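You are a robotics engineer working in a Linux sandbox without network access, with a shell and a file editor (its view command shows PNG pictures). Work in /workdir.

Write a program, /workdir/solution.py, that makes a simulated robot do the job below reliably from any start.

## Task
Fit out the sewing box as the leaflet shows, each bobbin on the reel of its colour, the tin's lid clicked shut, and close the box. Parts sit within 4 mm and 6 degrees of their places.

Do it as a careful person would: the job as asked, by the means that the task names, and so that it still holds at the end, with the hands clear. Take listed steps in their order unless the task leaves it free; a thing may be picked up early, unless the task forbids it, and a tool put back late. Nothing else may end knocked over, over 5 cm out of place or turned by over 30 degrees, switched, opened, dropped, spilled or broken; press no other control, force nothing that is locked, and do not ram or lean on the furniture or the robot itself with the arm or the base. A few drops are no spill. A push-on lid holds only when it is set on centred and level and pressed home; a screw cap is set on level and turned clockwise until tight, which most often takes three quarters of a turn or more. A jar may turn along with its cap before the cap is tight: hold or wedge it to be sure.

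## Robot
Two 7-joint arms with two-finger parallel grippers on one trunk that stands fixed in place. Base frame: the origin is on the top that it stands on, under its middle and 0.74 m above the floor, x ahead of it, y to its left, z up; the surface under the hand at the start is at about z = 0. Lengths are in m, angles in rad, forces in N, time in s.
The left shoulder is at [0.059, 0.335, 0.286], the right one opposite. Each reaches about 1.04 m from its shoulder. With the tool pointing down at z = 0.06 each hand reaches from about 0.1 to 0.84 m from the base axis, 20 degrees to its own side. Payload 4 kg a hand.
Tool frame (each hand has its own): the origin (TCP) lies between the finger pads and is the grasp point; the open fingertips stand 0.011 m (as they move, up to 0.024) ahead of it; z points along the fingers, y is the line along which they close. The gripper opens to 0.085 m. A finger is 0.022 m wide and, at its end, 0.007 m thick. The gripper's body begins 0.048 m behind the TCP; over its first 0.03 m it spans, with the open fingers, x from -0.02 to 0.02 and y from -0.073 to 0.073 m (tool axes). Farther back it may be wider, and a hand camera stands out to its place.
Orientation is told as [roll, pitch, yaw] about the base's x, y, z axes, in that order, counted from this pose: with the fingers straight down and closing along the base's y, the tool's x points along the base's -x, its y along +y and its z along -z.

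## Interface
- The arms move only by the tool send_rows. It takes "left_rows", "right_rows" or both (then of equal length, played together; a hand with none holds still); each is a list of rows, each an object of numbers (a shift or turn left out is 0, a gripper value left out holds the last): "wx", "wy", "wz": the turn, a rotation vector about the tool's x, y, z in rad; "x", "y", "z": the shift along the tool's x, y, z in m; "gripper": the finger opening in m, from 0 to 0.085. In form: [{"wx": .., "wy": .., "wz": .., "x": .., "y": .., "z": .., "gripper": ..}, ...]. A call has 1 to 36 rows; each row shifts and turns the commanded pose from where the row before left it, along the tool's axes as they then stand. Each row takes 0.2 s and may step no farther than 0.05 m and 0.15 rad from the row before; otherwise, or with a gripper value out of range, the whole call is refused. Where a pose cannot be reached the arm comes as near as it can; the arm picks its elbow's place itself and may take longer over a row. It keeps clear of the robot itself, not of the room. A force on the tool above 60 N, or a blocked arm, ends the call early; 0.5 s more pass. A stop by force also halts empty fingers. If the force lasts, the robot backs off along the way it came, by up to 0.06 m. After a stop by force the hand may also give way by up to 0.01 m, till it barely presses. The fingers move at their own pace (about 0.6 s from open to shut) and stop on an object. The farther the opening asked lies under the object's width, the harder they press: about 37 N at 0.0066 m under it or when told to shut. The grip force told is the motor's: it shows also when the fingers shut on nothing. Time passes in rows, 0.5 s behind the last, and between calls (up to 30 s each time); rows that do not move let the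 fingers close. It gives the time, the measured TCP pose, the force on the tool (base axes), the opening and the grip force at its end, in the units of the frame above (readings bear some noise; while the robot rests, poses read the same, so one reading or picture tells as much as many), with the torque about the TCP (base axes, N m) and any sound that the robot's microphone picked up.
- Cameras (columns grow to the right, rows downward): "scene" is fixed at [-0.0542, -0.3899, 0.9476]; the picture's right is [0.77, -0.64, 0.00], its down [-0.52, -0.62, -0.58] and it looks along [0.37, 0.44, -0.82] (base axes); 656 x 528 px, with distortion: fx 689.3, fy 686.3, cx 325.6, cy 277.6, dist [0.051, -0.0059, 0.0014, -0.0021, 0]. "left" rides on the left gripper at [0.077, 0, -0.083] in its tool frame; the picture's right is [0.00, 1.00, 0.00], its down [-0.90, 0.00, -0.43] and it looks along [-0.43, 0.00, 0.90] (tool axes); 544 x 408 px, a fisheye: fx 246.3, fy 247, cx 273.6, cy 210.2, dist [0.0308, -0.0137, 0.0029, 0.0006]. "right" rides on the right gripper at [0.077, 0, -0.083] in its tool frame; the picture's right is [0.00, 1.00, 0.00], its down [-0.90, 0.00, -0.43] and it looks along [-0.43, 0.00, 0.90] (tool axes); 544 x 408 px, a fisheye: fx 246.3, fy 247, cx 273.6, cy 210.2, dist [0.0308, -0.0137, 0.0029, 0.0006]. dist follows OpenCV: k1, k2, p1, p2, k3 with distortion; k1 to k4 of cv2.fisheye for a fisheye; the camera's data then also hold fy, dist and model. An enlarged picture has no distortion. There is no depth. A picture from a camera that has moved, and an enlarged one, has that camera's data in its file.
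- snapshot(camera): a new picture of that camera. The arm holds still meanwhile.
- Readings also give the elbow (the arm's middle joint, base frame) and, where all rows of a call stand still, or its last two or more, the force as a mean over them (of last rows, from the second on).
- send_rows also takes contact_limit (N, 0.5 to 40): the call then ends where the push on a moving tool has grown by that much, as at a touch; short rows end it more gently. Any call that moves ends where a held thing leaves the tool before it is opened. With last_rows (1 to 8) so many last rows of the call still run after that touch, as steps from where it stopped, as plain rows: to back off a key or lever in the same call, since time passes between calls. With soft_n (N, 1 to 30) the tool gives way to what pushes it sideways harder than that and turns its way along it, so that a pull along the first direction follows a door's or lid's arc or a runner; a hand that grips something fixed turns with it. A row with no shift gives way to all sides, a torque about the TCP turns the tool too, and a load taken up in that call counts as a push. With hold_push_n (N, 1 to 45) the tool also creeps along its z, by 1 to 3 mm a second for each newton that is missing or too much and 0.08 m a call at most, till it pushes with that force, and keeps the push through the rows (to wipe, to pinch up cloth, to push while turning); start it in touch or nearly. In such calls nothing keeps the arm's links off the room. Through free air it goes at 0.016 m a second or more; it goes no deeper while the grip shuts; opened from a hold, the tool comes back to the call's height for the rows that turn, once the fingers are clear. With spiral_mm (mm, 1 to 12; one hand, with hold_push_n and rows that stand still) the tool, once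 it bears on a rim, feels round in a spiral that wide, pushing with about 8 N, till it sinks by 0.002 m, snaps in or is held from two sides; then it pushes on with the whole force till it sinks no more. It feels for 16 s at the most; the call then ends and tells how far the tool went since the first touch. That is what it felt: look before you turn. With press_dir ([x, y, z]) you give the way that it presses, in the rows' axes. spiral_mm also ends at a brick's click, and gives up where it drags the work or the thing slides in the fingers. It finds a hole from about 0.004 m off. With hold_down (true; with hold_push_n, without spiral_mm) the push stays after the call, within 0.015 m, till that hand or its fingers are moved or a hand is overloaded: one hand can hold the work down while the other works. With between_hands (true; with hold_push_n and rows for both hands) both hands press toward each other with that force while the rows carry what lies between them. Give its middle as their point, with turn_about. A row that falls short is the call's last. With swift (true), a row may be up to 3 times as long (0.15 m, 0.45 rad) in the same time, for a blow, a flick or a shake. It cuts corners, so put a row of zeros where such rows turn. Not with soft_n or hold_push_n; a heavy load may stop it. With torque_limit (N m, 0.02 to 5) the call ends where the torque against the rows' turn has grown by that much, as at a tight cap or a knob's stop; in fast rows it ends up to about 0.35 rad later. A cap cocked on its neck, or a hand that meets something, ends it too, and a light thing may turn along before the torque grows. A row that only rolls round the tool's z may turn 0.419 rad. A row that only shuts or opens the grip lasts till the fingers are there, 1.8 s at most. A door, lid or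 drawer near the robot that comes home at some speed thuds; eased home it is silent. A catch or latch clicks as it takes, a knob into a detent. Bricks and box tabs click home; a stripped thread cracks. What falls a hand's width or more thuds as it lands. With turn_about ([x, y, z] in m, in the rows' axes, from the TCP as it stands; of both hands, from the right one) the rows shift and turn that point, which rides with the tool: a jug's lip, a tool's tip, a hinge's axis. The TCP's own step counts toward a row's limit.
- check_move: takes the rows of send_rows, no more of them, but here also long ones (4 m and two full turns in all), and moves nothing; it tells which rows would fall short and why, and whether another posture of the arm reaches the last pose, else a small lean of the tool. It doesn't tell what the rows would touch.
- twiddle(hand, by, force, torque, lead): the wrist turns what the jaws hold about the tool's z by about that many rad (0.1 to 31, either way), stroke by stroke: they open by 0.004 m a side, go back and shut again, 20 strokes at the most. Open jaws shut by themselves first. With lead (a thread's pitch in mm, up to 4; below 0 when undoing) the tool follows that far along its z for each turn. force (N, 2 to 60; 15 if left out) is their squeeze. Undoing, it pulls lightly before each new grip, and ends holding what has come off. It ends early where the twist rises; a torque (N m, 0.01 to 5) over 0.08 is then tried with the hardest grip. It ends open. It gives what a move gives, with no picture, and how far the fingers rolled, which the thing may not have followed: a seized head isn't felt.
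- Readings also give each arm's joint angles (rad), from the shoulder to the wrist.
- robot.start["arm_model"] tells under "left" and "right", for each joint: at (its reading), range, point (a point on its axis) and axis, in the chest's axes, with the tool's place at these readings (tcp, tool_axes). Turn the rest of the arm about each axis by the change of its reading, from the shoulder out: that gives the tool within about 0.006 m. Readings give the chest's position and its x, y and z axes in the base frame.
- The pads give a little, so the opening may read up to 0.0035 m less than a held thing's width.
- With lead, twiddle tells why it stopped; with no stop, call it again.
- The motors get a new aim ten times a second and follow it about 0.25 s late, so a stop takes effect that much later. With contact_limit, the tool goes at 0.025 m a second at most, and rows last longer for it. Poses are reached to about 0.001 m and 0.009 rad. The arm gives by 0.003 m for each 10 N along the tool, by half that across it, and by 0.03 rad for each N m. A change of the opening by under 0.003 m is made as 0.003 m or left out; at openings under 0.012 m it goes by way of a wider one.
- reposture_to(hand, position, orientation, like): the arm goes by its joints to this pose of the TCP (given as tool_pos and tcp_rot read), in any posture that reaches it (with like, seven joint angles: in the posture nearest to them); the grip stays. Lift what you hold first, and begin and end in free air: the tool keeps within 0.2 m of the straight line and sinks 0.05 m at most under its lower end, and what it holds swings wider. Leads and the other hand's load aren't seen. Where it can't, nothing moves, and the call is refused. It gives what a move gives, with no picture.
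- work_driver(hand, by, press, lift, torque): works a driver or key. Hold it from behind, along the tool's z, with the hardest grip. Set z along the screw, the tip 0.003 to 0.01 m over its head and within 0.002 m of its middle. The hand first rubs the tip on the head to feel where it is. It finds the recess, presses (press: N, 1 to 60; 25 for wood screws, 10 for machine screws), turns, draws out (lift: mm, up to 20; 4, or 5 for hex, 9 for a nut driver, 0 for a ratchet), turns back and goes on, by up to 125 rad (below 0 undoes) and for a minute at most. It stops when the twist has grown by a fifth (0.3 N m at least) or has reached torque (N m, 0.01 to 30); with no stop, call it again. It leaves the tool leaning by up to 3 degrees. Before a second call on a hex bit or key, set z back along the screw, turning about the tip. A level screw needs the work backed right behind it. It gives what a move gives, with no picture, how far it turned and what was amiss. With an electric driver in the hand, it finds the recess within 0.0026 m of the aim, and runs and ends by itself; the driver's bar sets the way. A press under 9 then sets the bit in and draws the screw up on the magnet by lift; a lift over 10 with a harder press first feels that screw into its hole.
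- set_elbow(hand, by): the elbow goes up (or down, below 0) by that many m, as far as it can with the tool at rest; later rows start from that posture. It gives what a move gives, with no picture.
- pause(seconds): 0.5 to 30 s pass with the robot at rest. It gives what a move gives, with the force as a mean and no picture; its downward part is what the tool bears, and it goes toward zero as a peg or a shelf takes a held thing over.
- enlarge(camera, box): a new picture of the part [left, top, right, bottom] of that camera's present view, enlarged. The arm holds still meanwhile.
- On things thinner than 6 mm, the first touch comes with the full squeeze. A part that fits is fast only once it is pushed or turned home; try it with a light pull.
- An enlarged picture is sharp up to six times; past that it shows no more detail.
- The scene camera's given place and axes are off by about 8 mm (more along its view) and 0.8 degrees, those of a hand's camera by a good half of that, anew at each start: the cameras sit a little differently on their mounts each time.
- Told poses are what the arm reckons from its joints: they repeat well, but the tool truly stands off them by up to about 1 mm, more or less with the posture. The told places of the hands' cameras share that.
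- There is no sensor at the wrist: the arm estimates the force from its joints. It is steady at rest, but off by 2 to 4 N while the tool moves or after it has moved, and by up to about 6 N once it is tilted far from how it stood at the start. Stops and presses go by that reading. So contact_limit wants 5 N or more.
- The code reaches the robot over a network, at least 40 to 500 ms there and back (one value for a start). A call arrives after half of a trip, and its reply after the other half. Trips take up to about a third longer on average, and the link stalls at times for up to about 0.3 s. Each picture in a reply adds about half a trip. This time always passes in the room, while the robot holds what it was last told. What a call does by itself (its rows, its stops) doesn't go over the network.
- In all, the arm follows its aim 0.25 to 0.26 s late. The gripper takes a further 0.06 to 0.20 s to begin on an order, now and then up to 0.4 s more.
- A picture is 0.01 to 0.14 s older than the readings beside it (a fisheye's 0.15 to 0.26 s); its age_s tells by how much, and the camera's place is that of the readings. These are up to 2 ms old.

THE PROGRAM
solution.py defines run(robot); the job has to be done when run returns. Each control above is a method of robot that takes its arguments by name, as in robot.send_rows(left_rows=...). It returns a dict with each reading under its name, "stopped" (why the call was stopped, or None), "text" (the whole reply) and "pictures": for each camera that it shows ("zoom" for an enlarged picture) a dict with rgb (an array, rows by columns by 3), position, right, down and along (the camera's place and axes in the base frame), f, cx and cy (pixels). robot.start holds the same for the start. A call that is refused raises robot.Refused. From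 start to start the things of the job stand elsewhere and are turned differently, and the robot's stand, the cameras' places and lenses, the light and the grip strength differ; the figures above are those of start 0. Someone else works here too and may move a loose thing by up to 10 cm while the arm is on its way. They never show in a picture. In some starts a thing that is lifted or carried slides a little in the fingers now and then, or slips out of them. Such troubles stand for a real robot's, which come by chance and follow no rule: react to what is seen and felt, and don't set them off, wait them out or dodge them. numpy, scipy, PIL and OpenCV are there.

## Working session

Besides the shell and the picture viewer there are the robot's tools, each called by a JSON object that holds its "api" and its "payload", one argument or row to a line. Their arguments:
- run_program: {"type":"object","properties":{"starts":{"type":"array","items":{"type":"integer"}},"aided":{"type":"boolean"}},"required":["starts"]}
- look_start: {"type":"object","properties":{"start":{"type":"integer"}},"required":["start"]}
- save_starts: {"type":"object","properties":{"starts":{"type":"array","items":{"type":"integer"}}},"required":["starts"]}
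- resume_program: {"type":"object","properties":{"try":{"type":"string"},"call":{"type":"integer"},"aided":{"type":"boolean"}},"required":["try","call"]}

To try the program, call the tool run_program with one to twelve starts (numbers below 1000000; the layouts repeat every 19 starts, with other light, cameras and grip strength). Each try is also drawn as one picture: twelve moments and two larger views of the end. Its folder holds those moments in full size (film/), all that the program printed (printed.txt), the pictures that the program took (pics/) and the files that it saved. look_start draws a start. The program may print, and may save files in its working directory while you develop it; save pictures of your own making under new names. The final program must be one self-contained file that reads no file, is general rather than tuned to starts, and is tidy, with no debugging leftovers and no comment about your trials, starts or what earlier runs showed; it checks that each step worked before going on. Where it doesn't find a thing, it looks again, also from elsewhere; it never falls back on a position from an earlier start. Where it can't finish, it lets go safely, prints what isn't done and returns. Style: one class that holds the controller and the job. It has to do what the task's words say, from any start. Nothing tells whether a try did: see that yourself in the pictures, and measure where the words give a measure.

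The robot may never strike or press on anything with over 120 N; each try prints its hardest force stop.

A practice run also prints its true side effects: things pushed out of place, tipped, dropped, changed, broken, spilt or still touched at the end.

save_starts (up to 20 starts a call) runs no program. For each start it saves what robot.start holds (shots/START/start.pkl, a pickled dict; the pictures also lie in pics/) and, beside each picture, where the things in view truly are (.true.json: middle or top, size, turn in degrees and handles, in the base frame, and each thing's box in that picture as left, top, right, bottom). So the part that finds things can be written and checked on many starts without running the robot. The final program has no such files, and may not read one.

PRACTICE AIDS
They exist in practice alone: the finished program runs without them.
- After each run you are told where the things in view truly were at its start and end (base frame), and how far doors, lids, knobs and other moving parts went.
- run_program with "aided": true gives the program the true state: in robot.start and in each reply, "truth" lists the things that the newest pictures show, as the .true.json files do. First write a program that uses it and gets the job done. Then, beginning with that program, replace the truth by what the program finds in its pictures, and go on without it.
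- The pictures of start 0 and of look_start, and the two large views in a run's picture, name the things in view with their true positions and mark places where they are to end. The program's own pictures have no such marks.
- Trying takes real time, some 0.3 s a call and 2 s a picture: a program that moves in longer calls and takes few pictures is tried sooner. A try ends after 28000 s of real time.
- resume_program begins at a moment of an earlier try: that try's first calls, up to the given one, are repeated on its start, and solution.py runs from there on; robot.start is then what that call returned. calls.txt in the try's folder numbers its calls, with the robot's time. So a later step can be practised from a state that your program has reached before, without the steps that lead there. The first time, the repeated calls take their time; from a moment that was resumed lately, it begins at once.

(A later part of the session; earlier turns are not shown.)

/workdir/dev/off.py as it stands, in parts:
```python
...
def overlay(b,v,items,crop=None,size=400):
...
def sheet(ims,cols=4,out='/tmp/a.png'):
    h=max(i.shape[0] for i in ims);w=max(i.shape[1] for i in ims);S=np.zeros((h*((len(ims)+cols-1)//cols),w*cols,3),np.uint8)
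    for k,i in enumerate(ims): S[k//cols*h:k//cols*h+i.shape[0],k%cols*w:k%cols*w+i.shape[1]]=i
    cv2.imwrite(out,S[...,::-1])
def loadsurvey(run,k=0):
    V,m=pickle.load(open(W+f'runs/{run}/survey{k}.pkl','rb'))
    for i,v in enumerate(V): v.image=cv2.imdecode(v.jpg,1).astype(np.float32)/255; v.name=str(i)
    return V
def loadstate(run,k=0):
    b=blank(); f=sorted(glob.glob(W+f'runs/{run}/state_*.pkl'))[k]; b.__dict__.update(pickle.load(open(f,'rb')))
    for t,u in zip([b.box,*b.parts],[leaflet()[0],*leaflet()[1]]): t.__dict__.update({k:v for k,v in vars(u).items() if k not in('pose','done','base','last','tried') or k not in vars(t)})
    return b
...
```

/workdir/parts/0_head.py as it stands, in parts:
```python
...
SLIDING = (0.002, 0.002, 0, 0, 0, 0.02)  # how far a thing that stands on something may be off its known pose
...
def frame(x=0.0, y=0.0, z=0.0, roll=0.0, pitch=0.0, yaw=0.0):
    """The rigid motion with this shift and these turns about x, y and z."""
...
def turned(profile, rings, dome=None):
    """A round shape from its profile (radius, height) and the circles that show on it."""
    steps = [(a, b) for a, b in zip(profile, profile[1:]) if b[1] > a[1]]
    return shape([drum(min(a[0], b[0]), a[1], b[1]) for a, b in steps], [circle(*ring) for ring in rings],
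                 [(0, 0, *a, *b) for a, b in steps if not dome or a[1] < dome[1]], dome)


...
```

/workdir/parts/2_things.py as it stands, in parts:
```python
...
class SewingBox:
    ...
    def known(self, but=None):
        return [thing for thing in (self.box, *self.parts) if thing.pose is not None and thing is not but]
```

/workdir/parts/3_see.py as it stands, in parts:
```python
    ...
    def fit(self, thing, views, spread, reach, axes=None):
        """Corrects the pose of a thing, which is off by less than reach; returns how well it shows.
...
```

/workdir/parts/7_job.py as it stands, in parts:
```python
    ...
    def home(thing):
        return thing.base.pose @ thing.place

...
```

{"api": "run_program", "payload": {
  "starts": [1,3,9,15,16,17]
}}

```text
start 1: the program ran to its end; ended at 1430 s after 823 calls; force stops 0; side effects: none; picture: runs/020_start1/film.png
truly, at the start (base frame, m): sewing box middle [0.285, 0.185, 0.018], turned -90.0 degrees; long divider middle [0.456, 0.473, 0.026], turned -67.0 degrees; short divider middle [0.425, 0.46, 0.026], turned -67.0 degrees; short divider middle [0.394, 0.447, 0.026], turned -67.0 degrees; peg rail middle [0.319, -0.12, 0.034], turned -87.0 degrees; cotton reel middle [0.44, -0.118, 0.022], turned -133.0 degrees; full bobbin middle [0.47, 0.277, 0.006], turned 109.0 degrees; cotton reel middle [0.236, -0.05, 0.022], turned -142.0 degrees; full bobbin middle [0.093, 0.042, 0.006], turned 88.0 degrees; cotton reel middle [0.117, -0.014, 0.022], turned 90.0 degrees; full bobbin middle [0.134, -0.224, 0.006], turned -40.0 degrees; cotton reel middle [0.401, 0.017, 0.022], turned 98.0 degrees; full bobbin middle [0.136, 0.03, 0.006], turned -118.0 degrees; cotton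 reel middle [0.149, -0.114, 0.022], turned -177.0 degrees; full bobbin middle [0.486, 0.161, 0.006], turned 18.0 degrees; felt pincushion middle [0.124, 0.115, 0.018], turned -2.0 degrees
truly, at the end (base frame, m): sewing box middle [0.285, 0.183, 0.018], turned -89.0 degrees; long divider middle [0.292, 0.184, 0.028], turned -89.0 degrees; short divider middle [0.255, 0.143, 0.028], turned 1.0 degrees; short divider middle [0.254, 0.223, 0.028], turned 1.0 degrees; peg rail middle [0.334, 0.183, 0.042], turned -90.0 degrees; cotton reel middle [0.333, 0.273, 0.038], turned -133.0 degrees; full bobbin middle [0.333, 0.273, 0.066], turned 104.0 degrees; cotton reel middle [0.333, 0.228, 0.038], turned -157.0 degrees; cotton reel middle [0.334, 0.138, 0.038], turned 145.0 degrees; full bobbin middle [0.334, 0.093, 0.066], turned 7.0 degrees; steel thimble middle [0.228, 0.182, 0.019], turned -30.0 degrees; needle case middle [0.264, 0.183, 0.037], turned 58.0 degrees; button tin middle [0.251, 0.103, 0.022], turned -43.0 degrees; box lid middle [0.285, 0.182, 0.074], turned -89.0 degrees; tin lid middle [0.251, 0.103, 0.037], turned 121.0 degrees; leaflet middle [0.454, -0.475, 0.133], turned -90.0 degrees
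At 322 s: the long divider has slipped out of the fingers
At 756 s: the red bobbin isn't between the fingers
At 1197 s: the pincushion doesn't sit in its place
The job is done.

start 3: the program ran to its end; ended at 1438 s after 769 calls; force stops 0; side effects: none; picture: runs/020_start3/film.png
truly, at the start (base frame, m): sewing box middle [0.285, 0.185, 0.018], turned -90.0 degrees; long divider middle [0.507, 0.425, 0.026], turned -91.0 degrees; short divider middle [0.473, 0.425, 0.026], turned -91.0 degrees; short divider middle [0.439, 0.426, 0.026], turned -91.0 degrees; peg rail middle [0.33, -0.091, 0.034], turned -90.0 degrees; cotton reel middle [0.113, 0.163, 0.022], turned 53.0 degrees; full bobbin middle [0.263, -0.142, 0.006], turned 143.0 degrees; cotton reel middle [0.418, 0.141, 0.022], turned -37.0 degrees; full bobbin middle [0.461, -0.107, 0.006], turned -27.0 degrees; cotton reel middle [0.515, -0.182, 0.022], turned -171.0 degrees; full bobbin middle [0.196, 0.017, 0.006], turned 120.0 degrees; cotton reel middle [0.201, -0.224, 0.022], turned 54.0 degrees; full bobbin middle [0.266, -0.09, 0.006], turned -151.0 degrees; cotton reel middle [0.019, -0.174, 0.022], turned 133.0 degrees; full bobbin middle [0.165, 0.239, 0.006], turned 167.0 degrees; felt pincushion middle [0.452, 0.263, 0.018], turned -108.0 degrees
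truly, at the end (base frame, m): sewing box middle [0.286, 0.186, 0.018], turned -90.0 degrees; long divider middle [0.294, 0.185, 0.028], turned -90.0 degrees; short divider middle [0.255, 0.226, 0.028], turned 0.0 degrees; short divider middle [0.255, 0.145, 0.028], turned 0.0 degrees; peg rail middle [0.334, 0.185, 0.042], turned -90.0 degrees; cotton reel middle [0.334, 0.275, 0.038], turned 26.0 degrees; full bobbin middle [0.334, 0.275, 0.066], turned 144.0 degrees; cotton reel middle [0.334, 0.231, 0.038], turned -52.0 degrees; full bobbin middle [0.334, 0.23, 0.066], turned -26.0 degrees; cotton reel middle [0.334, 0.185, 0.038], turned 174.0 degrees; full bobbin middle [0.334, 0.185, 0.066], turned 120.0 degrees; cotton reel middle [0.335, 0.14, 0.038], turned 114.0 degrees; full bobbin middle [0.334, 0.14, 0.066], turned -158.0 degrees; cotton reel middle [0.334, 0.095, 0.038], turned 41.0 degrees; full bobbin middle [0.28, -0.05, 0.006], turned 174.0 degrees; felt pincushion middle [0.452, 0.263, 0.018], turned -108.0 degrees
At 440 s: the red reel isn't between the fingers
At 716 s: the purple reel doesn't sit in its place
At 1029 s: the purple bobbin has slipped out of the fingers
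Not in place: purple bobbin, needle case, thimble, pincushion, button tin, tin lid, box lid

start 9: the program ran to its end; ended at 1213 s after 700 calls; force stops 0; side effects: none; picture: runs/020_start9/film.png
truly, at the start (base frame, m): sewing box middle [0.285, 0.185, 0.018], turned -90.0 degrees; long divider middle [0.493, 0.427, 0.026], turned -101.0 degrees; short divider middle [0.46, 0.434, 0.026], turned -101.0 degrees; short divider middle [0.426, 0.44, 0.026], turned -101.0 degrees; peg rail middle [0.318, -0.099, 0.034], turned -86.0 degrees; cotton reel middle [0.46, 0.036, 0.022], turned -25.0 degrees; full bobbin middle [0.216, -0.214, 0.006], turned -70.0 degrees; cotton reel middle [0.125, 0.174, 0.022], turned -173.0 degrees; full bobbin middle [0.141, 0.017, 0.006], turned 54.0 degrees; cotton reel middle [0.174, -0.052, 0.022], turned 29.0 degrees; full bobbin middle [0.465, 0.1, 0.006], turned -53.0 degrees; cotton reel middle [0.444, 0.198, 0.022], turned -126.0 degrees; full bobbin middle [0.151, 0.115, 0.006], turned 95.0 degrees; cotton reel middle [0.417, -0.06, 0.022], turned 84.0 degrees; full bobbin middle [0.022, -0.171, 0.006], turned -83.0 degrees; felt pincushion middle [0.539, -0.094, 0.018], turned 22.0 degrees
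truly, at the end (base frame, m): sewing box middle [0.286, 0.185, 0.018], turned -90.0 degrees; long divider middle [0.294, 0.185, 0.028], turned -90.0 degrees; short divider middle [0.256, 0.145, 0.028], turned 0.0 degrees; short divider middle [0.256, 0.225, 0.028], turned 0.0 degrees; peg rail middle [0.335, 0.185, 0.042], turned -90.0 degrees; cotton reel middle [0.336, 0.276, 0.038], turned -25.0 degrees; cotton reel middle [0.336, 0.231, 0.038], turned 52.0 degrees; full bobbin middle [0.335, 0.231, 0.066], turned 83.0 degrees; cotton reel middle [0.335, 0.185, 0.038], turned 29.0 degrees; full bobbin middle [0.335, 0.186, 0.066], turned -53.0 degrees; cotton reel middle [0.335, 0.14, 0.038], turned -66.0 degrees; full bobbin middle [0.334, 0.14, 0.066], turned 111.0 degrees; cotton reel middle [0.335, 0.095, 0.038], turned 84.0 degrees; felt pincushion middle [0.25, 0.266, 0.026], turned 53.0 degrees; steel thimble middle [0.231, 0.185, 0.019], turned -79.0 degrees; needle case middle [0.266, 0.185, 0.037], turned 56.0 degrees
At 916 s: the purple bobbin doesn't go home
The job is done.

start 15: the program ran to its end; ended at 1267 s after 735 calls; force stops 0; side effects: none; picture: runs/020_start15/film.png
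truly, at the start (base frame, m): sewing box middle [0.281, 0.225, 0.018], turned -91.0 degrees; long divider middle [0.485, 0.481, 0.026], turned -80.0 degrees; short divider middle [0.451, 0.475, 0.026], turned -80.0 degrees; short divider middle [0.418, 0.469, 0.026], turned -80.0 degrees; peg rail middle [0.288, -0.055, 0.034], turned -99.0 degrees; cotton reel middle [0.15, 0.036, 0.022], turned -46.0 degrees; full bobbin middle [0.077, 0.169, 0.006], turned -161.0 degrees; cotton reel middle [0.12, 0.217, 0.022], turned -18.0 degrees; full bobbin middle [0.165, -0.237, 0.006], turned 6.0 degrees; cotton reel middle [0.253, -0.229, 0.022], turned 38.0 degrees; full bobbin middle [0.47, -0.103, 0.006], turned 97.0 degrees; cotton reel middle [0.406, -0.213, 0.022], turned 138.0 degrees; full bobbin middle [0.12, -0.133, 0.006], turned -134.0 degrees; cotton reel middle [0.195, -0.15, 0.022], turned -40.0 degrees; full bobbin middle [0.496, 0.225, 0.006], turned -131.0 degrees; felt pincushion middle [0.434, 0.157, 0.018], turned 17.0 degrees
truly, at the end (base frame, m): sewing box middle [0.281, 0.225, 0.018], turned -90.0 degrees; long divider middle [0.289, 0.224, 0.028], turned -90.0 degrees; short divider middle [0.25, 0.184, 0.028], turned 0.0 degrees; short divider middle [0.251, 0.265, 0.028], turned 0.0 degrees; peg rail middle [0.33, 0.225, 0.042], turned -91.0 degrees; cotton reel middle [0.332, 0.315, 0.038], turned -16.0 degrees; cotton reel middle [0.33, 0.224, 0.038], turned 53.0 degrees; full bobbin middle [0.33, 0.225, 0.066], turned 97.0 degrees; cotton reel middle [0.33, 0.179, 0.038], turned 118.0 degrees; cotton reel middle [0.33, 0.135, 0.038], turned -23.0 degrees; full bobbin middle [0.329, 0.135, 0.066], turned -101.0 degrees; felt pincushion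 middle [0.245, 0.305, 0.026], turned 47.0 degrees; steel thimble middle [0.225, 0.224, 0.019], turned 177.0 degrees; needle case middle [0.261, 0.224, 0.037], turned -86.0 degrees; button tin middle [0.246, 0.146, 0.022], turned -123.0 degrees; box lid middle [0.282, 0.226, 0.074], turned 90.0 degrees
At 376 s: the peg rail has slipped out of the fingers
At 620 s: the blue reel has slipped out of the fingers
At 1044 s: the pincushion doesn't sit in its place
The job is done.

start 16: the program ran to its end; ended at 1289 s after 725 calls; force stops 0; side effects: none; picture: runs/020_start16/film.png
truly, at the start (base frame, m): sewing box middle [0.287, 0.19, 0.018], turned -93.0 degrees; long divider middle [0.468, 0.51, 0.026], turned -72.0 degrees; short divider middle [0.436, 0.499, 0.026], turned -72.0 degrees; short divider middle [0.403, 0.489, 0.026], turned -72.0 degrees; peg rail middle [0.348, -0.085, 0.034], turned -88.0 degrees; cotton reel middle [0.276, -0.103, 0.022], turned -174.0 degrees; full bobbin middle [0.516, -0.15, 0.006], turned 11.0 degrees; cotton reel middle [0.132, 0.057, 0.022], turned 76.0 degrees; full bobbin middle [0.593, -0.154, 0.006], turned 105.0 degrees; cotton reel middle [0.263, -0.035, 0.022], turned -178.0 degrees; full bobbin middle [0.147, 0.104, 0.006], turned -23.0 degrees; cotton reel middle [0.145, -0.023, 0.022], turned 103.0 degrees; full bobbin middle [0.085, -0.065, 0.006], turned 93.0 degrees; cotton reel middle [0.214, -0.179, 0.022], turned 65.0 degrees; full bobbin middle [0.459, -0.131, 0.006], turned -132.0 degrees; felt pincushion middle [0.435, -0.044, 0.018], turned 37.0 degrees
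truly, at the end (base frame, m): sewing box middle [0.288, 0.19, 0.018], turned -93.0 degrees; long divider middle [0.295, 0.189, 0.028], turned -93.0 degrees; short divider middle [0.259, 0.231, 0.028], turned -3.0 degrees; short divider middle [0.255, 0.151, 0.028], turned -4.0 degrees; peg rail middle [0.336, 0.187, 0.042], turned -94.0 degrees; cotton reel middle [0.342, 0.276, 0.038], turned -162.0 degrees; full bobbin middle [0.342, 0.277, 0.066], turned -8.0 degrees; cotton reel middle [0.338, 0.231, 0.038], turned 72.0 degrees; full bobbin middle [0.339, 0.232, 0.066], turned 72.0 degrees; cotton reel middle [0.335, 0.186, 0.038], turned -137.0 degrees; full bobbin middle [0.336, 0.187, 0.066], turned -26.0 degrees; cotton reel middle [0.334, 0.142, 0.038], turned 35.0 degrees; cotton reel middle [0.331, 0.097, 0.038], turned 77.0 degrees; full bobbin middle [0.33, 0.097, 0.066], turned -135.0 degrees; felt pincushion middle [0.256, 0.273, 0.026], turned 34.0 degrees; steel thimble middle [0.232, 0.193, 0.019], turned -53.0 degrees
At 609 s: the blue reel isn't between the fingers
At 1048 s: the pincushion doesn't sit in its place
The job is done.

start 17: the program ran to its end; ended at 1102 s after 631 calls; force stops 0; side effects: none; picture: runs/020_start17/film.png
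truly, at the start (base frame, m): sewing box middle [0.313, 0.092, 0.018], turned -92.0 degrees; long divider middle [0.477, 0.336, 0.026], turned -93.0 degrees; short divider middle [0.443, 0.338, 0.026], turned -93.0 degrees; short divider middle [0.409, 0.34, 0.026], turned -93.0 degrees; peg rail middle [0.353, -0.194, 0.034], turned -90.0 degrees; cotton reel middle [0.062, -0.18, 0.022], turned 83.0 degrees; full bobbin middle [0.411, -0.331, 0.006], turned 167.0 degrees; cotton reel middle [0.123, -0.256, 0.022], turned -27.0 degrees; full bobbin middle [0.262, -0.261, 0.006], turned 178.0 degrees; cotton reel middle [0.282, -0.391, 0.022], turned 2.0 degrees; full bobbin middle [0.264, -0.163, 0.006], turned 176.0 degrees; cotton reel middle [0.105, 0.163, 0.022], turned -49.0 degrees; full bobbin middle [0.415, -0.257, 0.006], turned 98.0 degrees; cotton reel middle [0.477, 0.046, 0.022], turned -102.0 degrees; full bobbin middle [0.201, -0.089, 0.006], turned 16.0 degrees; felt pincushion middle [0.464, 0.123, 0.018], turned 155.0 degrees
truly, at the end (base frame, m): sewing box middle [0.313, 0.092, 0.018], turned -92.0 degrees; long divider middle [0.32, 0.091, 0.028], turned -92.0 degrees; short divider middle [0.283, 0.132, 0.028], turned -2.0 degrees; short divider middle [0.281, 0.052, 0.028], turned -2.0 degrees; peg rail middle [0.36, 0.089, 0.042], turned -92.0 degrees; cotton reel middle [0.364, 0.179, 0.038], turned 110.0 degrees; full bobbin middle [0.364, 0.179, 0.066], turned -90.0 degrees; cotton reel middle [0.362, 0.134, 0.038], turned -164.0 degrees; full bobbin middle [0.362, 0.135, 0.066], turned 175.0 degrees; cotton reel middle [0.361, 0.089, 0.038], turned -30.0 degrees; full bobbin middle [0.36, 0.089, 0.066], turned 174.0 degrees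; cotton reel middle [0.358, 0.045, 0.038], turned -97.0 degrees; full bobbin middle [0.359, 0.045, 0.066], turned 126.0 degrees; cotton reel middle [0.356, -0.001, 0.038], turned -89.0 degrees; full bobbin middle [0.357, -0.001, 0.066], turned 29.0 degrees; felt pincushion middle [0.278, 0.175, 0.026], turned 167.0 degrees
At 900 s: the pincushion doesn't sit in its place
The job is done.
```

```bash
cd /workdir && cat > dev/lg.sh <<'EOF'
#!/bin/bash
# lg.sh RUN T0 T1 [all]: the log between two robot times
awk -v a=$2 -v b=$3 '{ if (match($0,/^   \[[0-9.]+\]/)) t=substr($0,5,RLENGTH-5)+0; if (t>=a && t<=b) print }' /workdir/runs/$1/log.txt | if [ -z "$4" ]; then grep -v "^   \[\|check left ok\|check right ok\|routes"; else grep -v "check left ok\|check right ok\|routes"; fi | cut -c1-${W:-170}
EOF
chmod +x dev/lg.sh; dev/lg.sh 020_start3 1020 1130 | head -60
```

```text
  fit#96 purple bobbin [-0.3  0.   0.   0.   0.  -0. ] [0.5] at [339.3 -30.    0. ] -90.0
  fit#97 purple bobbin [ 0.2 -0.5  1.4  0.1 -0.4  0. ] [0.02] at [280.5 -49.5 104. ] -90.0
  grip 0.02 0.07 [ 0.5  0.2 -1.4] [ 0.  0. -0.]
  TROUBLE the purple bobbin has slipped out of the fingers 
=== purple bobbin t=1046.2 real=1088
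  survey8 8 views
  guess purple bobbin 0.47 [280. -43.   6.] 0.0
  survey9 3 views
  examined purple bobbin 0.33 0.55 [0.33 0.08 0.27 0.46 0.53] 0.46 260 False [281. -43.   6.] 0.01
  examined purple bobbin 0.24 0.55 [0.36 0.07 0.29 0.5  0.57] 0.48 193 False [281. -43.   6.] 3.13
  examined purple bobbin 0.08 0.26 [0.21 0.06 0.19 0.35 0.35] 0.2 267 False [283. -43.   9.] 1.03
  examined purple bobbin 0.08 0.27 [0.2  0.08 0.16 0.32 0.29] 0.2 214 False [282. -40.  10.] 2.02
  examined purple bobbin 0.07 0.28 [0.17 0.1  0.17 0.3  0.26] 0.2 206 False [277. -43.  11.] 1.94
  plan purple bobbin right [ 0.281 -0.044  0.029  0.    -0.25  -1.938] [ 0.335  0.096  0.087 -0.    -0.25  -1.56 ] 3.32
  sweep [4, 25, 0, 2]
  plan purple bobbin right [ 0.281 -0.044  0.029  0.    -0.25  -1.676] [ 0.335  0.096  0.087 -0.    -0.25  -1.56 ] 3.32
  sweep [4, 25, 0, 2]
  plan purple bobbin right [ 0.28  -0.044  0.029  0.    -0.25  -2.2  ] [ 0.335  0.096  0.087 -0.    -0.25  -1.56 ] 3.33
  sweep [4, 25, 0, 2]
  plan purple bobbin right [ 0.281 -0.044  0.029  0.    -0.25  -1.415] [ 0.335  0.096  0.087 -0.    -0.25  -1.56 ] 3.33
  sweep [4, 25, 0, 2]
  plan purple bobbin right [ 0.281 -0.043  0.027  0.     0.    -1.938] [ 0.335  0.096  0.085  0.     0.    -1.56 ] 3.35
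  sweep [4, 25, 0, 1]
  plan purple bobbin right [ 0.281 -0.043  0.027  0.     0.    -1.676] [ 0.335  0.096  0.085  0.     0.    -1.56 ] 3.35
  sweep [4, 25, 0, 1]
  plan purple bobbin right [ 0.28  -0.044  0.029  0.    -0.25  -2.462] [ 0.335  0.096  0.087 -0.    -0.25  -1.56 ] 3.35
  sweep [4, 25, 0, 2]
  plan purple bobbin right [ 0.281 -0.043  0.027  0.     0.    -2.2  ] [ 0.335  0.096  0.085  0.     0.    -1.56 ] 3.36
  sweep [4, 25, 0, 1]
  plan purple bobbin right [ 0.281 -0.043  0.027  0.     0.    -1.415] [ 0.335  0.096  0.085  0.     0.    -1.56 ] 3.36
  sweep [4, 25, 0, 1]
  plan purple bobbin right [ 0.281 -0.043  0.027  0.     0.    -2.462] [ 0.335  0.096  0.085  0.     0.    -1.56 ] 3.38
  sweep [4, 25, 0, 1]
  plan purple bobbin right [ 0.281 -0.043  0.027  0.     0.    -1.153] [ 0.335  0.096  0.085  0.     0.    -1.56 ] 3.38
  sweep [4, 25, 0, 1]
  plan purple bobbin right [ 0.282 -0.044  0.029  0.    -0.25  -0.629] [ 0.335  0.096  0.087 -0.    -0.25  -1.56 ] 3.39
  sweep [4, 25, 0, 2]
  plan purple bobbin right [ 0.281 -0.042  0.029  0.     0.25  -1.415] [ 0.335  0.097  0.087 -0.     0.25  -1.299] 3.42
  sweep [4, 25, 0, 2]
  plan purple bobbin right [ 0.281 -0.044  0.029  0.    -0.25  -1.938] [ 0.335  0.096  0.087  0.    -0.25  -1.299] 3.42
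  sweep [4, 25, 0, 2]
  plan purple bobbin right [ 0.281 -0.044  0.029  0.    -0.25  -1.676] [ 0.335  0.096  0.087  0.    -0.25  -1.299] 3.42
  sweep [4, 25, 0, 2]
  plan purple bobbin right [ 0.281 -0.044  0.029  0.    -0.25  -1.415] [ 0.335  0.096  0.087  0.    -0.25  -1.299] 3.42
  sweep [4, 25, 0, 2]
  plan purple bobbin right [ 0.281 -0.044  0.029  0.    -0.25  -1.938] [ 0.335  0.096  0.087  0.    -0.25  -1.822] 3.43
  sweep [4, 25, 0, 2]
  plan purple bobbin right [ 0.28  -0.044  0.029  0.    -0.25  -2.2  ] [ 0.335  0.096  0.087  0.    -0.25  -1.299] 3.43
  sweep [4, 25, 0, 2]
  plan purple bobbin right [ 0.281 -0.042  0.029  0.     0.25  -1.153] [ 0.335  0.097  0.087 -0.     0.25  -1.299] 3.43
  sweep [4, 25, 0, 2]
  plan purple bobbin left [ 0.28  -0.044  0.029  0.     0.25   0.942] [0.335 0.096 0.087 0.    0.25  1.581] 3.43
  sweep [4, 25, 0, 2]
  plan purple bobbin right [ 0.28  -0.044  0.029  0.    -0.25  -2.2  ] [ 0.335  0.096  0.087  0.    -0.25  -1.822] 3.44
  sweep [4, 25, 0, 2]
  plan purple bobbin right [ 0.281 -0.044  0.029  0.    -0.25  -1.676] [ 0.335  0.096  0.087  0.    -0.25  -1.822] 3.44
  sweep [4, 25, 0, 2]
  plan purple bobbin left [ 0.281 -0.043  0.027  0.     0.     1.203] [0.335 0.096 0.085 0.    0.    1.581] 3.44
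  sweep [4, 25, 0, 1]
  plan purple bobbin left [ 0.281 -0.043  0.027  0.     0.     1.465] [0.335 0.096 0.085 0.    0.    1.581] 3.44
```

```bash
cd /workdir && dev/lg.sh 020_start9 820 990 | head -70; grep -h -B3 "pincushion doesn't sit" runs/020*/log.txt | grep "fit#\|placed"
```

```text
  fit#93 purple bobbin [-0.1 -0.2  0.4  0.1 -1.7  0. ] [0.77] at [335.3  95.   99.8] -90.46
  grip 0.77 0.82 [ 0.1 -0.1 -0.4] [ 0.002 -0.001  0.   ]
  fit#94 box [ 0.1 -0.2  0.1  0.   0.   0.3] [0.87] at [286.9 185.7  -0.3] -89.78
  lower 16 [ 0.   0.1  0.2 -3.2  3.8 -6.2]
  lower 0 [ 0.3  0.4  4.5  1.8 -0.2  0.8]
  lower 0 [ 0.8  0.4  4.5 -0.2 -0.2  0.8]
  lower 0 [0.9 0.2 4.7 0.8 0.8 1.8]
  fit#95 purple bobbin [-0.1  0.2  0.1  0.2 -3.2  0. ] [0.81] at [335.9  96.   62.7] -90.11
  grip 0.81 0.86 [-0.1  0.1 -0.2] [ 0.003 -0.001  0.   ]
  rise 4.7 [0.9 0.2]
  fit#96 purple bobbin [-0.2  0.1  0.4  0.1 -4.5  0. ] [0.77] at [335.8  96.   99.4] -90.14
  grip 0.77 0.82 [-0.   0.1 -0.5] [ 0.004 -0.001  0.   ]
  fit#97 box [ 0.   0.  -0.1  0.   0.   0. ] [0.86] at [286.9 185.8  -0.4] -89.78
  lower 16 [-0.2  0.1 -0.4  1.8 -0.2  1.7]
  lower 0 [-0.4  0.3  4.7 -0.2  2.8 -1.3]
  lower 0 [ 0.2  0.2  4.6 -1.2  0.8 -1.3]
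  lower 0 [ 0.4  0.1  4.5 -2.2  0.8 -1.3]
  fit#98 purple bobbin [-0.1 -0.2  0.2  0.2 -2.8  0. ] [0.76] at [335.8  95.8  62.4] -90.2
  grip 0.76 0.81 [ 0.2  0.  -0.2] [ 0.003 -0.001  0.   ]
  rise 4.5 [0.5 0.1]
  fit#99 purple bobbin [-0.1  0.2  0.4  0.  -3.2  0. ] [0.77] at [335.5  95.9  99.8] -90.21
  grip 0.77 0.82 [-0.2  0.  -0.4] [ 0.003 -0.001  0.   ]
  fit#100 box [-0.2  0.1  0.1  0.   0.   0.1] [0.86] at [286.7 185.9  -0.3] -89.77
  lower 16 [ 0.3 -0.5  0.3 -0.2  0.8 -1.3]
  lower 0 [-0.  -0.5  4.4 -1.2  2.8 -1.3]
  lower 0 [ 0.8 -0.1  4.5 -4.2  6.8 -3.3]
  lower 0 [ 0.8 -0.2  4.4 -0.2  7.8 -3.3]
  fit#101 purple bobbin [-0.1  0.1  0.3  0.3 -3.9  0. ] [0.79] at [335.6  95.5  62.3] -90.37
  grip 0.79 0.84 [-0.1  0.  -0.3] [ 0.004 -0.001  0.   ]
  rise 4.5 [ 0.7 -0.3]
  fit#102 purple bobbin [-0.3  0.2  0.4  0.  -5.7  0. ] [0.77] at [335.2  95.8  99.8] -90.37
  grip 0.77 0.82 [-0.1  0.2 -0.5] [ 0.006 -0.002  0.   ]
  fit#103 box [ 0.1 -0.1 -0.1  0.   0.  -0.1] [0.87] at [286.8 185.8  -0.5] -89.78
  lower 16 [ 0.  -0.5 -0.  -1.2 -4.2 -5.2]
  lower 0 [ 0.2 -0.4  4.7 -1.2 -0.2 -1.2]
  lower 0 [ 0.7 -0.3  4.7 -2.2 -0.2 -1.2]
  lower 0 [ 0.7 -0.1  4.5 -5.2  4.8 -3.2]
  fit#104 purple bobbin [ 0.   0.3  0.3  0.1 -3.   0. ] [0.72] at [335.5  95.5  62.3] -90.24
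  grip 0.72 0.77 [-0.3 -0.  -0.2] [ 0.003 -0.001  0.   ]
  rise 4.6 [ 0.8 -0.2]
  TROUBLE the purple bobbin doesn't go home 
  fit#105 purple bobbin [-0.6 -0.2  0.   0.1 -8.7  0. ] [0.71] at [  23.2 -171.2  108.1] -145.81
  grip 0.71 0.76 [ 0.6  0.  -0.3] [ 0.008 -0.002  0.   ]
=== purple bobbin t=930.0 real=1040
  plan purple bobbin left [ 0.029 -0.169  0.029  0.    -0.5    3.476] [ 0.336  0.101  0.087  0.    -0.5    4.447] 3.15
  fit#106 purple bobbin [-0.4 -0.4  0.   0.   0.   0. ] [0.59] at [  23.3 -171.1    0. ] -145.84
  fit#107 purple bobbin [-0.5 -0.2  0.   0.   0.   0. ] [0.6] at [  22.9 -171.5    0. ] -145.84
  fit#108 purple bobbin [-0.1 -0.2 -0.1 -0.2  7.5  0. ] [0.51] at [334.4  96.3 106.1] -90.34
  grip 0.51 0.56 [-0.1  0.1  0.2] [ 0.007 -0.002  0.   ]
  fit#109 box [-0.5 -0.5 -0.1  0.   0.   1.5] [0.82] at [286.3 185.3  -0.6] -89.69
  lower 16 [ 0.  -0.2  0.3  2.  -2.   1.2]
  lower 0 [-0.2  0.3  1.8  2.  -2.   1.2]
  fit#110 purple bobbin [ 0.   0.4 -0.6 -0.5  7.8  0. ] [0.54] at [335.   95.9  60.2] -89.97
  grip 0.54 0.59 [0.5 0.3 0.5] [ 0.007 -0.002  0.   ]
  rise 1.8 [-0.1  0.2]
  fit#111 purple bobbin [0.7 0.7 0.  0.  0.  0. ] [0.59] at [335.4  96.1  57.9] -90.11
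  placed [0.7 0.7 0. ]
=== needle case t=964.5 real=1073
  plan needle case left [ 0.185 -0.129  0.048  0.     0.     0.018] [0.266 0.185 0.056 0.    0.    0.005] 1.57
  fit#112 needle case [0. 0. 0. 0. 0. 0.] [0.61] at [ 184.5 -129.2    0. ] -88.95
  fit#113 needle case [ 0.6 -0.2  0.   0.   0.  -0. ] [0.6] at [ 185.2 -129.4    0. ] -88.95
  fit#114 needle case [-0.3 -0.1  0.2 -2.7 -3.   0. ] [0.69] at [266.5 185.9 104.8] -89.52
  grip 0.69 0.74 [ 0.4 -0.  -0.2] [ 0.003 -0.003  0.   ]
  fit#115 box [ 0.8  0.   0.3  0.   0.  -0.3] [0.85] at [287.1 185.3  -0.2] -89.71
  fit#111 pincushion [-0.8 -0.9  0.   0.   0.  -0. ] [0.33] at [245.7 261.8   8.2] -89.31
  placed [-0.8 -0.9 -0. ]
  fit#112 pincushion [-0.4 -0.9  0.   0.   0.  -0. ] [0.39] at [244.5 304.9   8.6] -90.12
  placed [-0.4 -0.9 -0. ]
  fit#109 pincushion [-0.3  0.1  0.   0.   0.   0. ] [0.32] at [255.3 272.3   8.4] -93.25
  placed [-0.3  0.1 -0. ]
  fit#109 pincushion [-0.7  1.1  0.   0.   0.   0. ] [0.32] at [279.  174.4   9.2] -91.9
  placed [-0.8  1.1  0. ]
```

```bash
cd /workdir && dev/lg.sh 020_start9 770 835 all | head -40; dev/lg.sh 020_start3 700 760 | head -30
```

```text
   [772.4] l 23  [ 0.063  -0.1577  0.0985 -0.002   0.498   0.332 ] F [-0.8, 1.8, -0.7] w 0.0323 J [ 0.9  0.8 -0.6 -0.2]  
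  fit#85 purple bobbin [2.6 0.5 0.  0.  0.  0. ] [0.67] at [  24.  -170.5    0. ] -145.84
   [773.8] l 3  [ 0.0549 -0.1591  0.0771 -0.001   0.497   0.333 ] F [-0.2, 1.0, 0.6] w 0.0323 J [ 0.9  0.8 -0.6 -0.2]  
   [777.0] l 13 {'contac': 7} [ 0.0293 -0.1688  0.0283 -0.002   0.497   0.332 ] F [0.1, 0.6, 1.0] w 0.0323 J [ 1.   0.9 -0.6 -0.1]  
   [778.4] l 2  [ 0.0293 -0.1687  0.0282 -0.002   0.497   0.334 ] F [0.1, 0.6, 1.0] w 0.0205 J [ 1.   0.9 -0.6 -0.1]  
  fit#86 purple bobbin [-0.4 -0.1  0.   0.   0.  -0. ] [0.65] at [  23.7 -170.7    0. ] -145.84
   [780.9] l 8  [ 0.0294 -0.1682  0.1185 -0.002   0.498   0.332 ] F [-0.5, -0.1, -0.5] w 0.0205 J [ 1.   0.7 -0.6 -0.2]  
   [784.1] l 12  [0.3367 0.1003 0.1334 0.     0.494  1.305 ] F [-0.6, 1.7, 0.2] w 0.0205 J [-0.2  0.5 -0.6 -0.5]  
  fit#87 purple bobbin [ 0.8  0.2 -0.4  0.1  1.2  0. ] [0.69] at [334.8  94.2 105.9] -90.26
  grip 0.69 0.77 [-0.4 -0.7  2.4] [ 0.002 -0.001  0.   ]
  fit#88 box [0.4 1.9 0.7 0.  0.  1.4] [0.82] at [286.7 185.9  -0.5] -89.8
   [786.2] l 3  [0.336  0.1022 0.1089 0.004  0.496  1.304 ] F [-0.3, 1.9, 1.4] w 0.0205 J [-0.2  0.5 -0.6 -0.5]  
   [788.2] l 7 {'contac': 9} [0.3367 0.1022 0.1017 0.003  0.496  1.313 ] F [0.3, 1.6, 1.3] w 0.0205 J [-0.2  0.6 -0.6 -0.5]  
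  lower 16 [ 0.3  0.6 -0.   5.  -1.   8.1]
   [791.5] l 13  [ 0.3367  0.1013  0.1016 -0.002   0.499   1.304 ] F [-0.2, 1.8, 0.2] w 0.0205 J [-0.2  0.6 -0.6 -0.5]  
   [794.5] l 12 {'contac': 9} [ 0.3365  0.1021  0.0883 -0.004   0.499   1.302 ] F [-0.6, 0.6, 3.9] w 0.0205 J [-0.2  0.6 -0.6 -0.5]  
  lower 0 [ 0.1  0.5  2.1 -2.   2.  -2.9]
  fit#89 purple bobbin [ 0.9 -0.3 -0.8  0.4  3.7  0. ] [0.68] at [335.2  95.8  61.2] -90.32
  grip 0.68 0.74 [ 0.2 -0.8  3. ] [-0.001  0.     0.   ]
  SLID
  rise 5.1 [ 0.3 -0.4]
   [797.3] l 8  [ 0.3364  0.1021  0.1246 -0.003   0.499   1.304 ] F [-1.2, 1.1, -1.7] w 0.0205 J [-0.2  0.5 -0.6 -0.5]  
  fit#90 purple bobbin [-0.4  0.1  0.2  0.  -2.4  0. ] [0.76] at [335.1  95.7  99. ] -90.23
  grip 0.76 0.81 [-0.   0.2 -0.4] [ 0.002 -0.001  0.   ]
  fit#91 box [0.1 0.  0.1 0.  0.  0.1] [0.86] at [286.7 185.9  -0.4] -89.79
   [799.1] l 3  [ 0.3362  0.1023  0.1056 -0.002   0.5     1.302 ] F [-1.2, 0.9, -0.1] w 0.0205 J [-0.2  0.6 -0.6 -0.5]  
   [801.0] l 6 {'contac': 9} [ 0.3366  0.1024  0.0988 -0.004   0.5     1.302 ] F [-0.8, 0.2, 0.5] w 0.0205 J [-0.2  0.6 -0.6 -0.5]  
  lower 16 [ 0.3  0.  -0.  -2.2  3.8 -3. ]
   [804.2] l 13  [ 0.3366  0.1023  0.0986 -0.003   0.499   1.304 ] F [-0.5, 0.3, -0.2] w 0.0205 J [-0.2  0.6 -0.6 -0.4]  
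   [807.1] l 12 {'contac': 9} [ 0.3362  0.1032  0.0881 -0.002   0.499   1.302 ] F [-0.6, 0.8, 1.2] w 0.0205 J [-0.2  0.6 -0.6 -0.4] STOP row 11 (left hand): touch 
  lower 0 [-0.1  0.8  4.8 -0.2  2.8 -3. ]
   [810.7] l 15  [0.337  0.1025 0.0881 0.002  0.494  1.305 ] F [-1.6, 1.0, 6.3] w 0.0205 J [-0.2  0.6 -0.6 -0.4]  
   [812.1] l 4 {'contac': 9} [0.337  0.1023 0.0882 0.002  0.492  1.305 ] F [-0.8, 0.5, 1.4] w 0.0205 J [-0.2  0.6 -0.6 -0.4] STOP row 4 (left hand): touch 
  lower 0 [ 0.7 -0.1  4.9  3.8 -4.2  0. ]
   [816.9] l 21  [ 0.3368  0.102   0.088  -0.002   0.498   1.302 ] F [-1.6, 0.5, 5.7] w 0.0205 J [-0.2  0.6 -0.6 -0.4]  
   [818.4] l 4 {'contac': 9} [ 0.3365  0.1023  0.0881 -0.005   0.5     1.299 ] F [-1.2, 0.1, 1.1] w 0.0205 J [-0.2  0.6 -0.6 -0.4] STOP row 4 (left hand): touch 
  lower 0 [ 0.2 -0.1  4.8 -3.2  3.8 -6. ]
  fit#92 purple bobbin [-0.1  0.3  0.4  0.2 -2.3  0. ] [0.76] at [334.9  95.7  62.5] -90.46
  grip 0.76 0.81 [-0.3  0.  -0.4] [ 0.002 -0.001  0.   ]
  rise 4.9 [ 0.2 -0.2]
  lower 60 [-0.2  0.4 -0.5 -2.   3.  -1.4]
  lower 0 [-0.2  0.3  1.7  1.  -7.   5.6]
  fit#60 purple reel [-0.   0.3 -0.4 -3.1  2.6  0. ] [0.66] at [334.1  96.5  16.2] -88.93
  grip 0.66 0.71 [-0.3 -0.4  0.3] [-0.003  0.002  0.001]
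  rise 1.9 [-0.4  0.7]
  fit#61 purple reel [-0.4 -0.5  0.   0.   0.  -0. ] [0.39] at [334.4  95.7  14.1] -89.37
  placed [-0.4 -0.5  0. ]
  TROUBLE the purple reel doesn't sit in its place 
=== purple reel t=728.4 real=767
  survey6 8 views
  guess purple reel 0.42 [334.  96.  39.] 0.0
```

```bash
cd /workdir && grep -h "fit#.*pincushion" runs/020_start1/log.txt runs/020_start16/log.txt | cut -c1-120; python3 - <<'EOF'
import cv2,numpy as np,re
ims=[]
for r in ('020_start1','020_start16'):
    for n in re.findall(r'fit#(\d+) pincushion',open(f'/workdir/runs/{r}/log.txt').read())[:5]:
        if len(ims)%4==3 and False: continue
        im=cv2.imread(f'/workdir/runs/{r}/f{int(n):03d}.jpg'); ims.append(cv2.resize(im,(330,330),interpolation=cv2.INTER_AREA))
while len(ims)<10: ims.append(0*ims[0])
cv2.imwrite('/tmp/a.png',np.vstack([np.hstack(ims[:5]),np.hstack(ims[5:10])]))
EOF
```

```text
  fit#106 pincushion [ 0.1  0.6  0.   0.   0.  -0. ] [0.38] at [123.2 114.1   0. ] -45.0
  fit#107 pincushion [ 0.5  0.4  0.   0.   0.  -0. ] [0.19] at [123.8 114.7  -0. ] -45.0
  fit#108 pincushion [ -0.3   0.    0.6  -0.8 -13.1   0. ] [0.26] at [248.2 262.3 103.3] -89.75
  fit#110 pincushion [-0.1 -0.2  0.8 -0.5 -0.8  0. ] [0.27] at [246.7 262.7   7.2] -89.24
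  fit#111 pincushion [-0.8 -0.9  0.   0.   0.  -0. ] [0.33] at [245.7 261.8   8.2] -89.31
  fit#143 pincushion [-1.  -0.9  0.   0.   0.  -0. ] [0.61 0.46] at [245.1 260.8   9.8] 43.95
  fit#104 pincushion [ 0.2 -0.6  0.   0.   0.  -0. ] [0.35] at [434.6 -44.5   0. ] -90.0
  fit#105 pincushion [-0.4 -0.5  0.   0.   0.   0. ] [0.24] at [434.2 -45.1  -0. ] -90.0
  fit#106 pincushion [-0.4 -0.2  0.2 -1.   6.4  0. ] [0.2] at [255.2 272.5 102.8] -93.44
  fit#108 pincushion [-0.7 -0.   0.1 -0.3  7.3  0. ] [0.36] at [255.4 273.    7.9] -92.92
  fit#109 pincushion [-0.3  0.1  0.   0.   0.   0. ] [0.32] at [255.3 272.3   8.4] -93.25
  fit#141 pincushion [-0.3 -0.5  0.   0.   0.  -0. ] [0.44 0.44] at [255.5 273.4   8.8] 8.66
```

View /tmp/a.png

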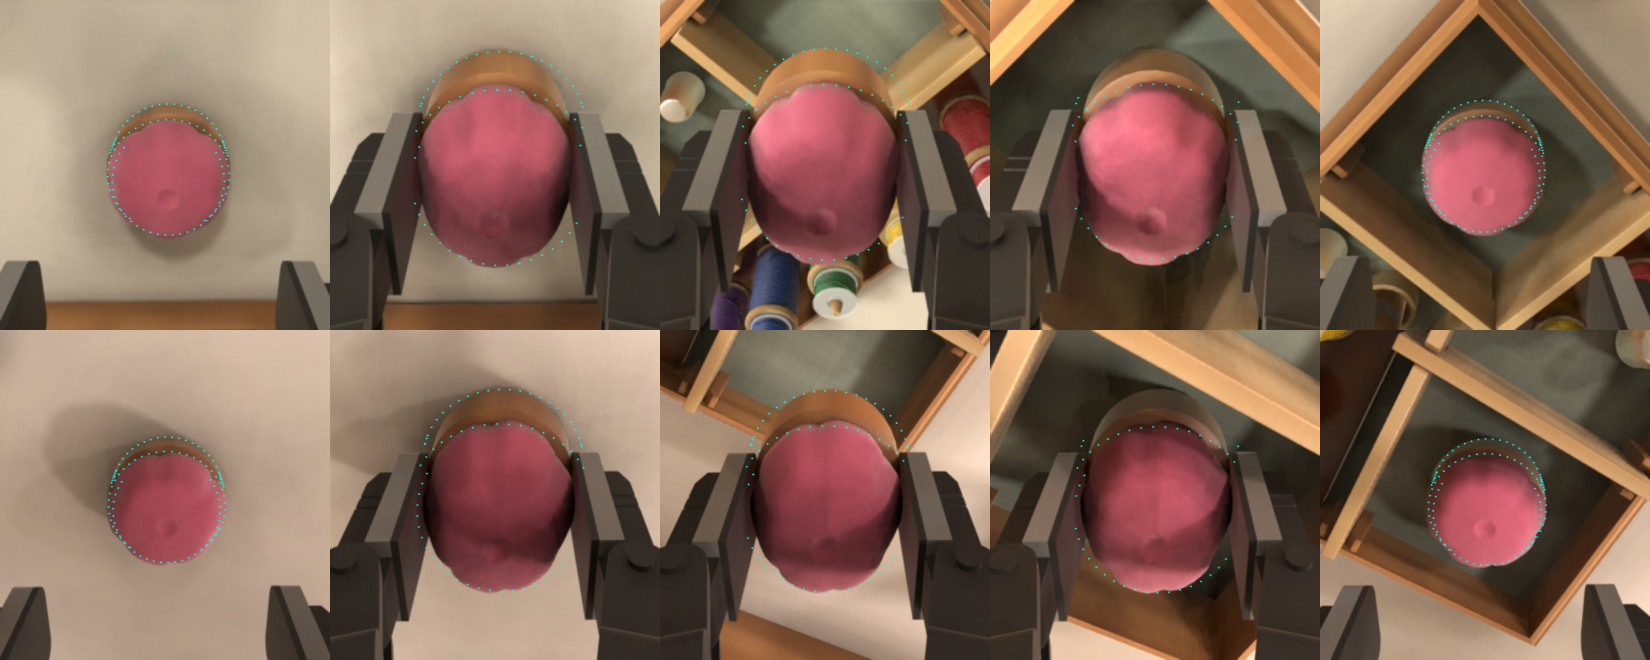

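```bash
cd /workdir && cat dev/t33.py; for r in 1 15 16 17; do grep -A2 "survey[0-9]* [23] views" runs/020_start$r/log.txt | grep -B1 "examined pincushion" | head -2 | cut -c1-120; done
```

```text
exec(open('/workdir/dev/off.py').read())
b=loadstate('017_start6',-1); t=[p for p in b.parts if p.name=='pincushion'][0]
S=[(loadsurvey('017_start6',14),frame(.453,.15),b)]
def mk(p):
    r0,r1,z1,r2,z2,rd,zd,top=p
    return turned([(r0,0),(r1,z1),(r2,z2),(rd-0.4,zd),(18,32),(11,35.5),(3,37)],[(r0,0),(r2,z2)],(rd,zd,top))
def f(p):
    t.shape=mk(p); out=[]
    for V,pose,bb in S: t.pose=pose; bb.known=lambda but=None:[]; out.append(bb.fit(t,V,SLIDING,0.003))
    return np.mean(out)
p=np.array([22.2,23,17,22.5,20,22.7,25,37.5]); best=f(p); print(best)
for step in (1.5,0.8,0.4,0.4):
    for i in range(8):
        for s in (-1,1):
            q=p.copy(); q[i]+=s*step
            if q[2]<q[4]-0.3<q[6]-0.6:
                v=f(q)
                if v>best+0.002: best,p=v,q
    print(round(best,3),p)
  survey14 3 views
  examined pincushion 0.34 0.42 [0.46] 0.35 297 False [246. 262.  29.] 0.04
  survey8 3 views
  examined pincushion 0.32 0.46 [0.44] 0.37 297 False [246. 305.  30.] 0.03
  survey7 3 views
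  examined pincushion 0.34 0.4 [0.45] 0.33 300 False [256. 273.  29.] 0.03
  survey3 3 views
  examined pincushion 0.34 0.4 [0.45] 0.33 300 False [279. 174.  30.] 0.05
```

```bash
cd /workdir && cat > dev/t41.py <<'EOF'
exec(open('/workdir/dev/off.py').read())
np.set_printoptions(suppress=True,linewidth=200,precision=2)
S=[]
for run,k in (('020_start1',14),('020_start15',8),('020_start16',7),('020_start17',3),('017_start6',14)):
    b=loadstate(run,-1); t=[p for p in b.parts if p.name=='pincushion'][0]
    V=loadsurvey(run,k)
    if run[:3]=='017': pose=frame(.453,.15); b.known=lambda but=None:[]
    else:
        pose=b.home(t); keep=[b.box]+b.parts[1:3]+b.parts[:1]; b.known=lambda but=None,keep=keep:keep
    S.append((V,pose,b,t))
def mk(p):
    r0,r1,z1,r2,z2,rd,zd,top=p
    return turned([(r0,0),(r1,z1),(r2,z2),(rd-0.4,zd),(18,32),(11,35.5),(3,37)],[(r0,0),(r2,z2)],(rd,zd,top))
def f(p):
    sh=mk(p); out=[]
    for V,pose,bb,t in S: t.shape=sh; t.pose=pose; out.append(bb.fit(t,V,SLIDING,0.003))
    return np.mean(out),np.array(out)
for p in (np.array([22.2,23,17,22.5,20,22.7,25,37.5]),np.array([23.2,23.6,17.8,22.9,19.6,20.6,22.7,39.5])): print(f(p))
p=np.array([21.8,23,17,22.5,19.6,21.5,24,38.5]); best=f(p)[0]; print(best)
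for step in (1.5,0.8,0.4):
    for i in range(8):
        for s in (-1,1):
            q=p.copy(); q[i]+=s*step
            if q[2]<q[4]-0.3<q[6]-0.6:
                v=f(q)[0]
                if v>best+0.002: best,p=v,q
    print(round(best,3),p,flush=True)
print(f(p))
ims=[]
for V,pose,bb,t in S[:4]:
    for v in V[:2]: ims.append(overlay(bb,v,[(t.shape,t.pose,bb.known())],25,330))
sheet(ims,4)
EOF
time python3 dev/t41.py
```

```text
(np.float64(0.46340524497900626), array([0.48, 0.48, 0.46, 0.5 , 0.4 ]))
(np.float64(0.47403645448812715), array([0.48, 0.44, 0.48, 0.48, 0.48]))
0.43318130790680953
0.494 [23.3 24.5 17.  22.5 19.6 20.  24.  38.5]
0.505 [23.3 24.5 17.  22.5 19.6 19.2 24.  38.5]
0.507 [23.3 24.5 17.  22.5 19.6 19.2 23.6 38.5]
(np.float64(0.5070291678840151), array([0.52, 0.5 , 0.52, 0.53, 0.46]))
real	0m9.071s
user	0m9.111s
sys	0m0.088s
```

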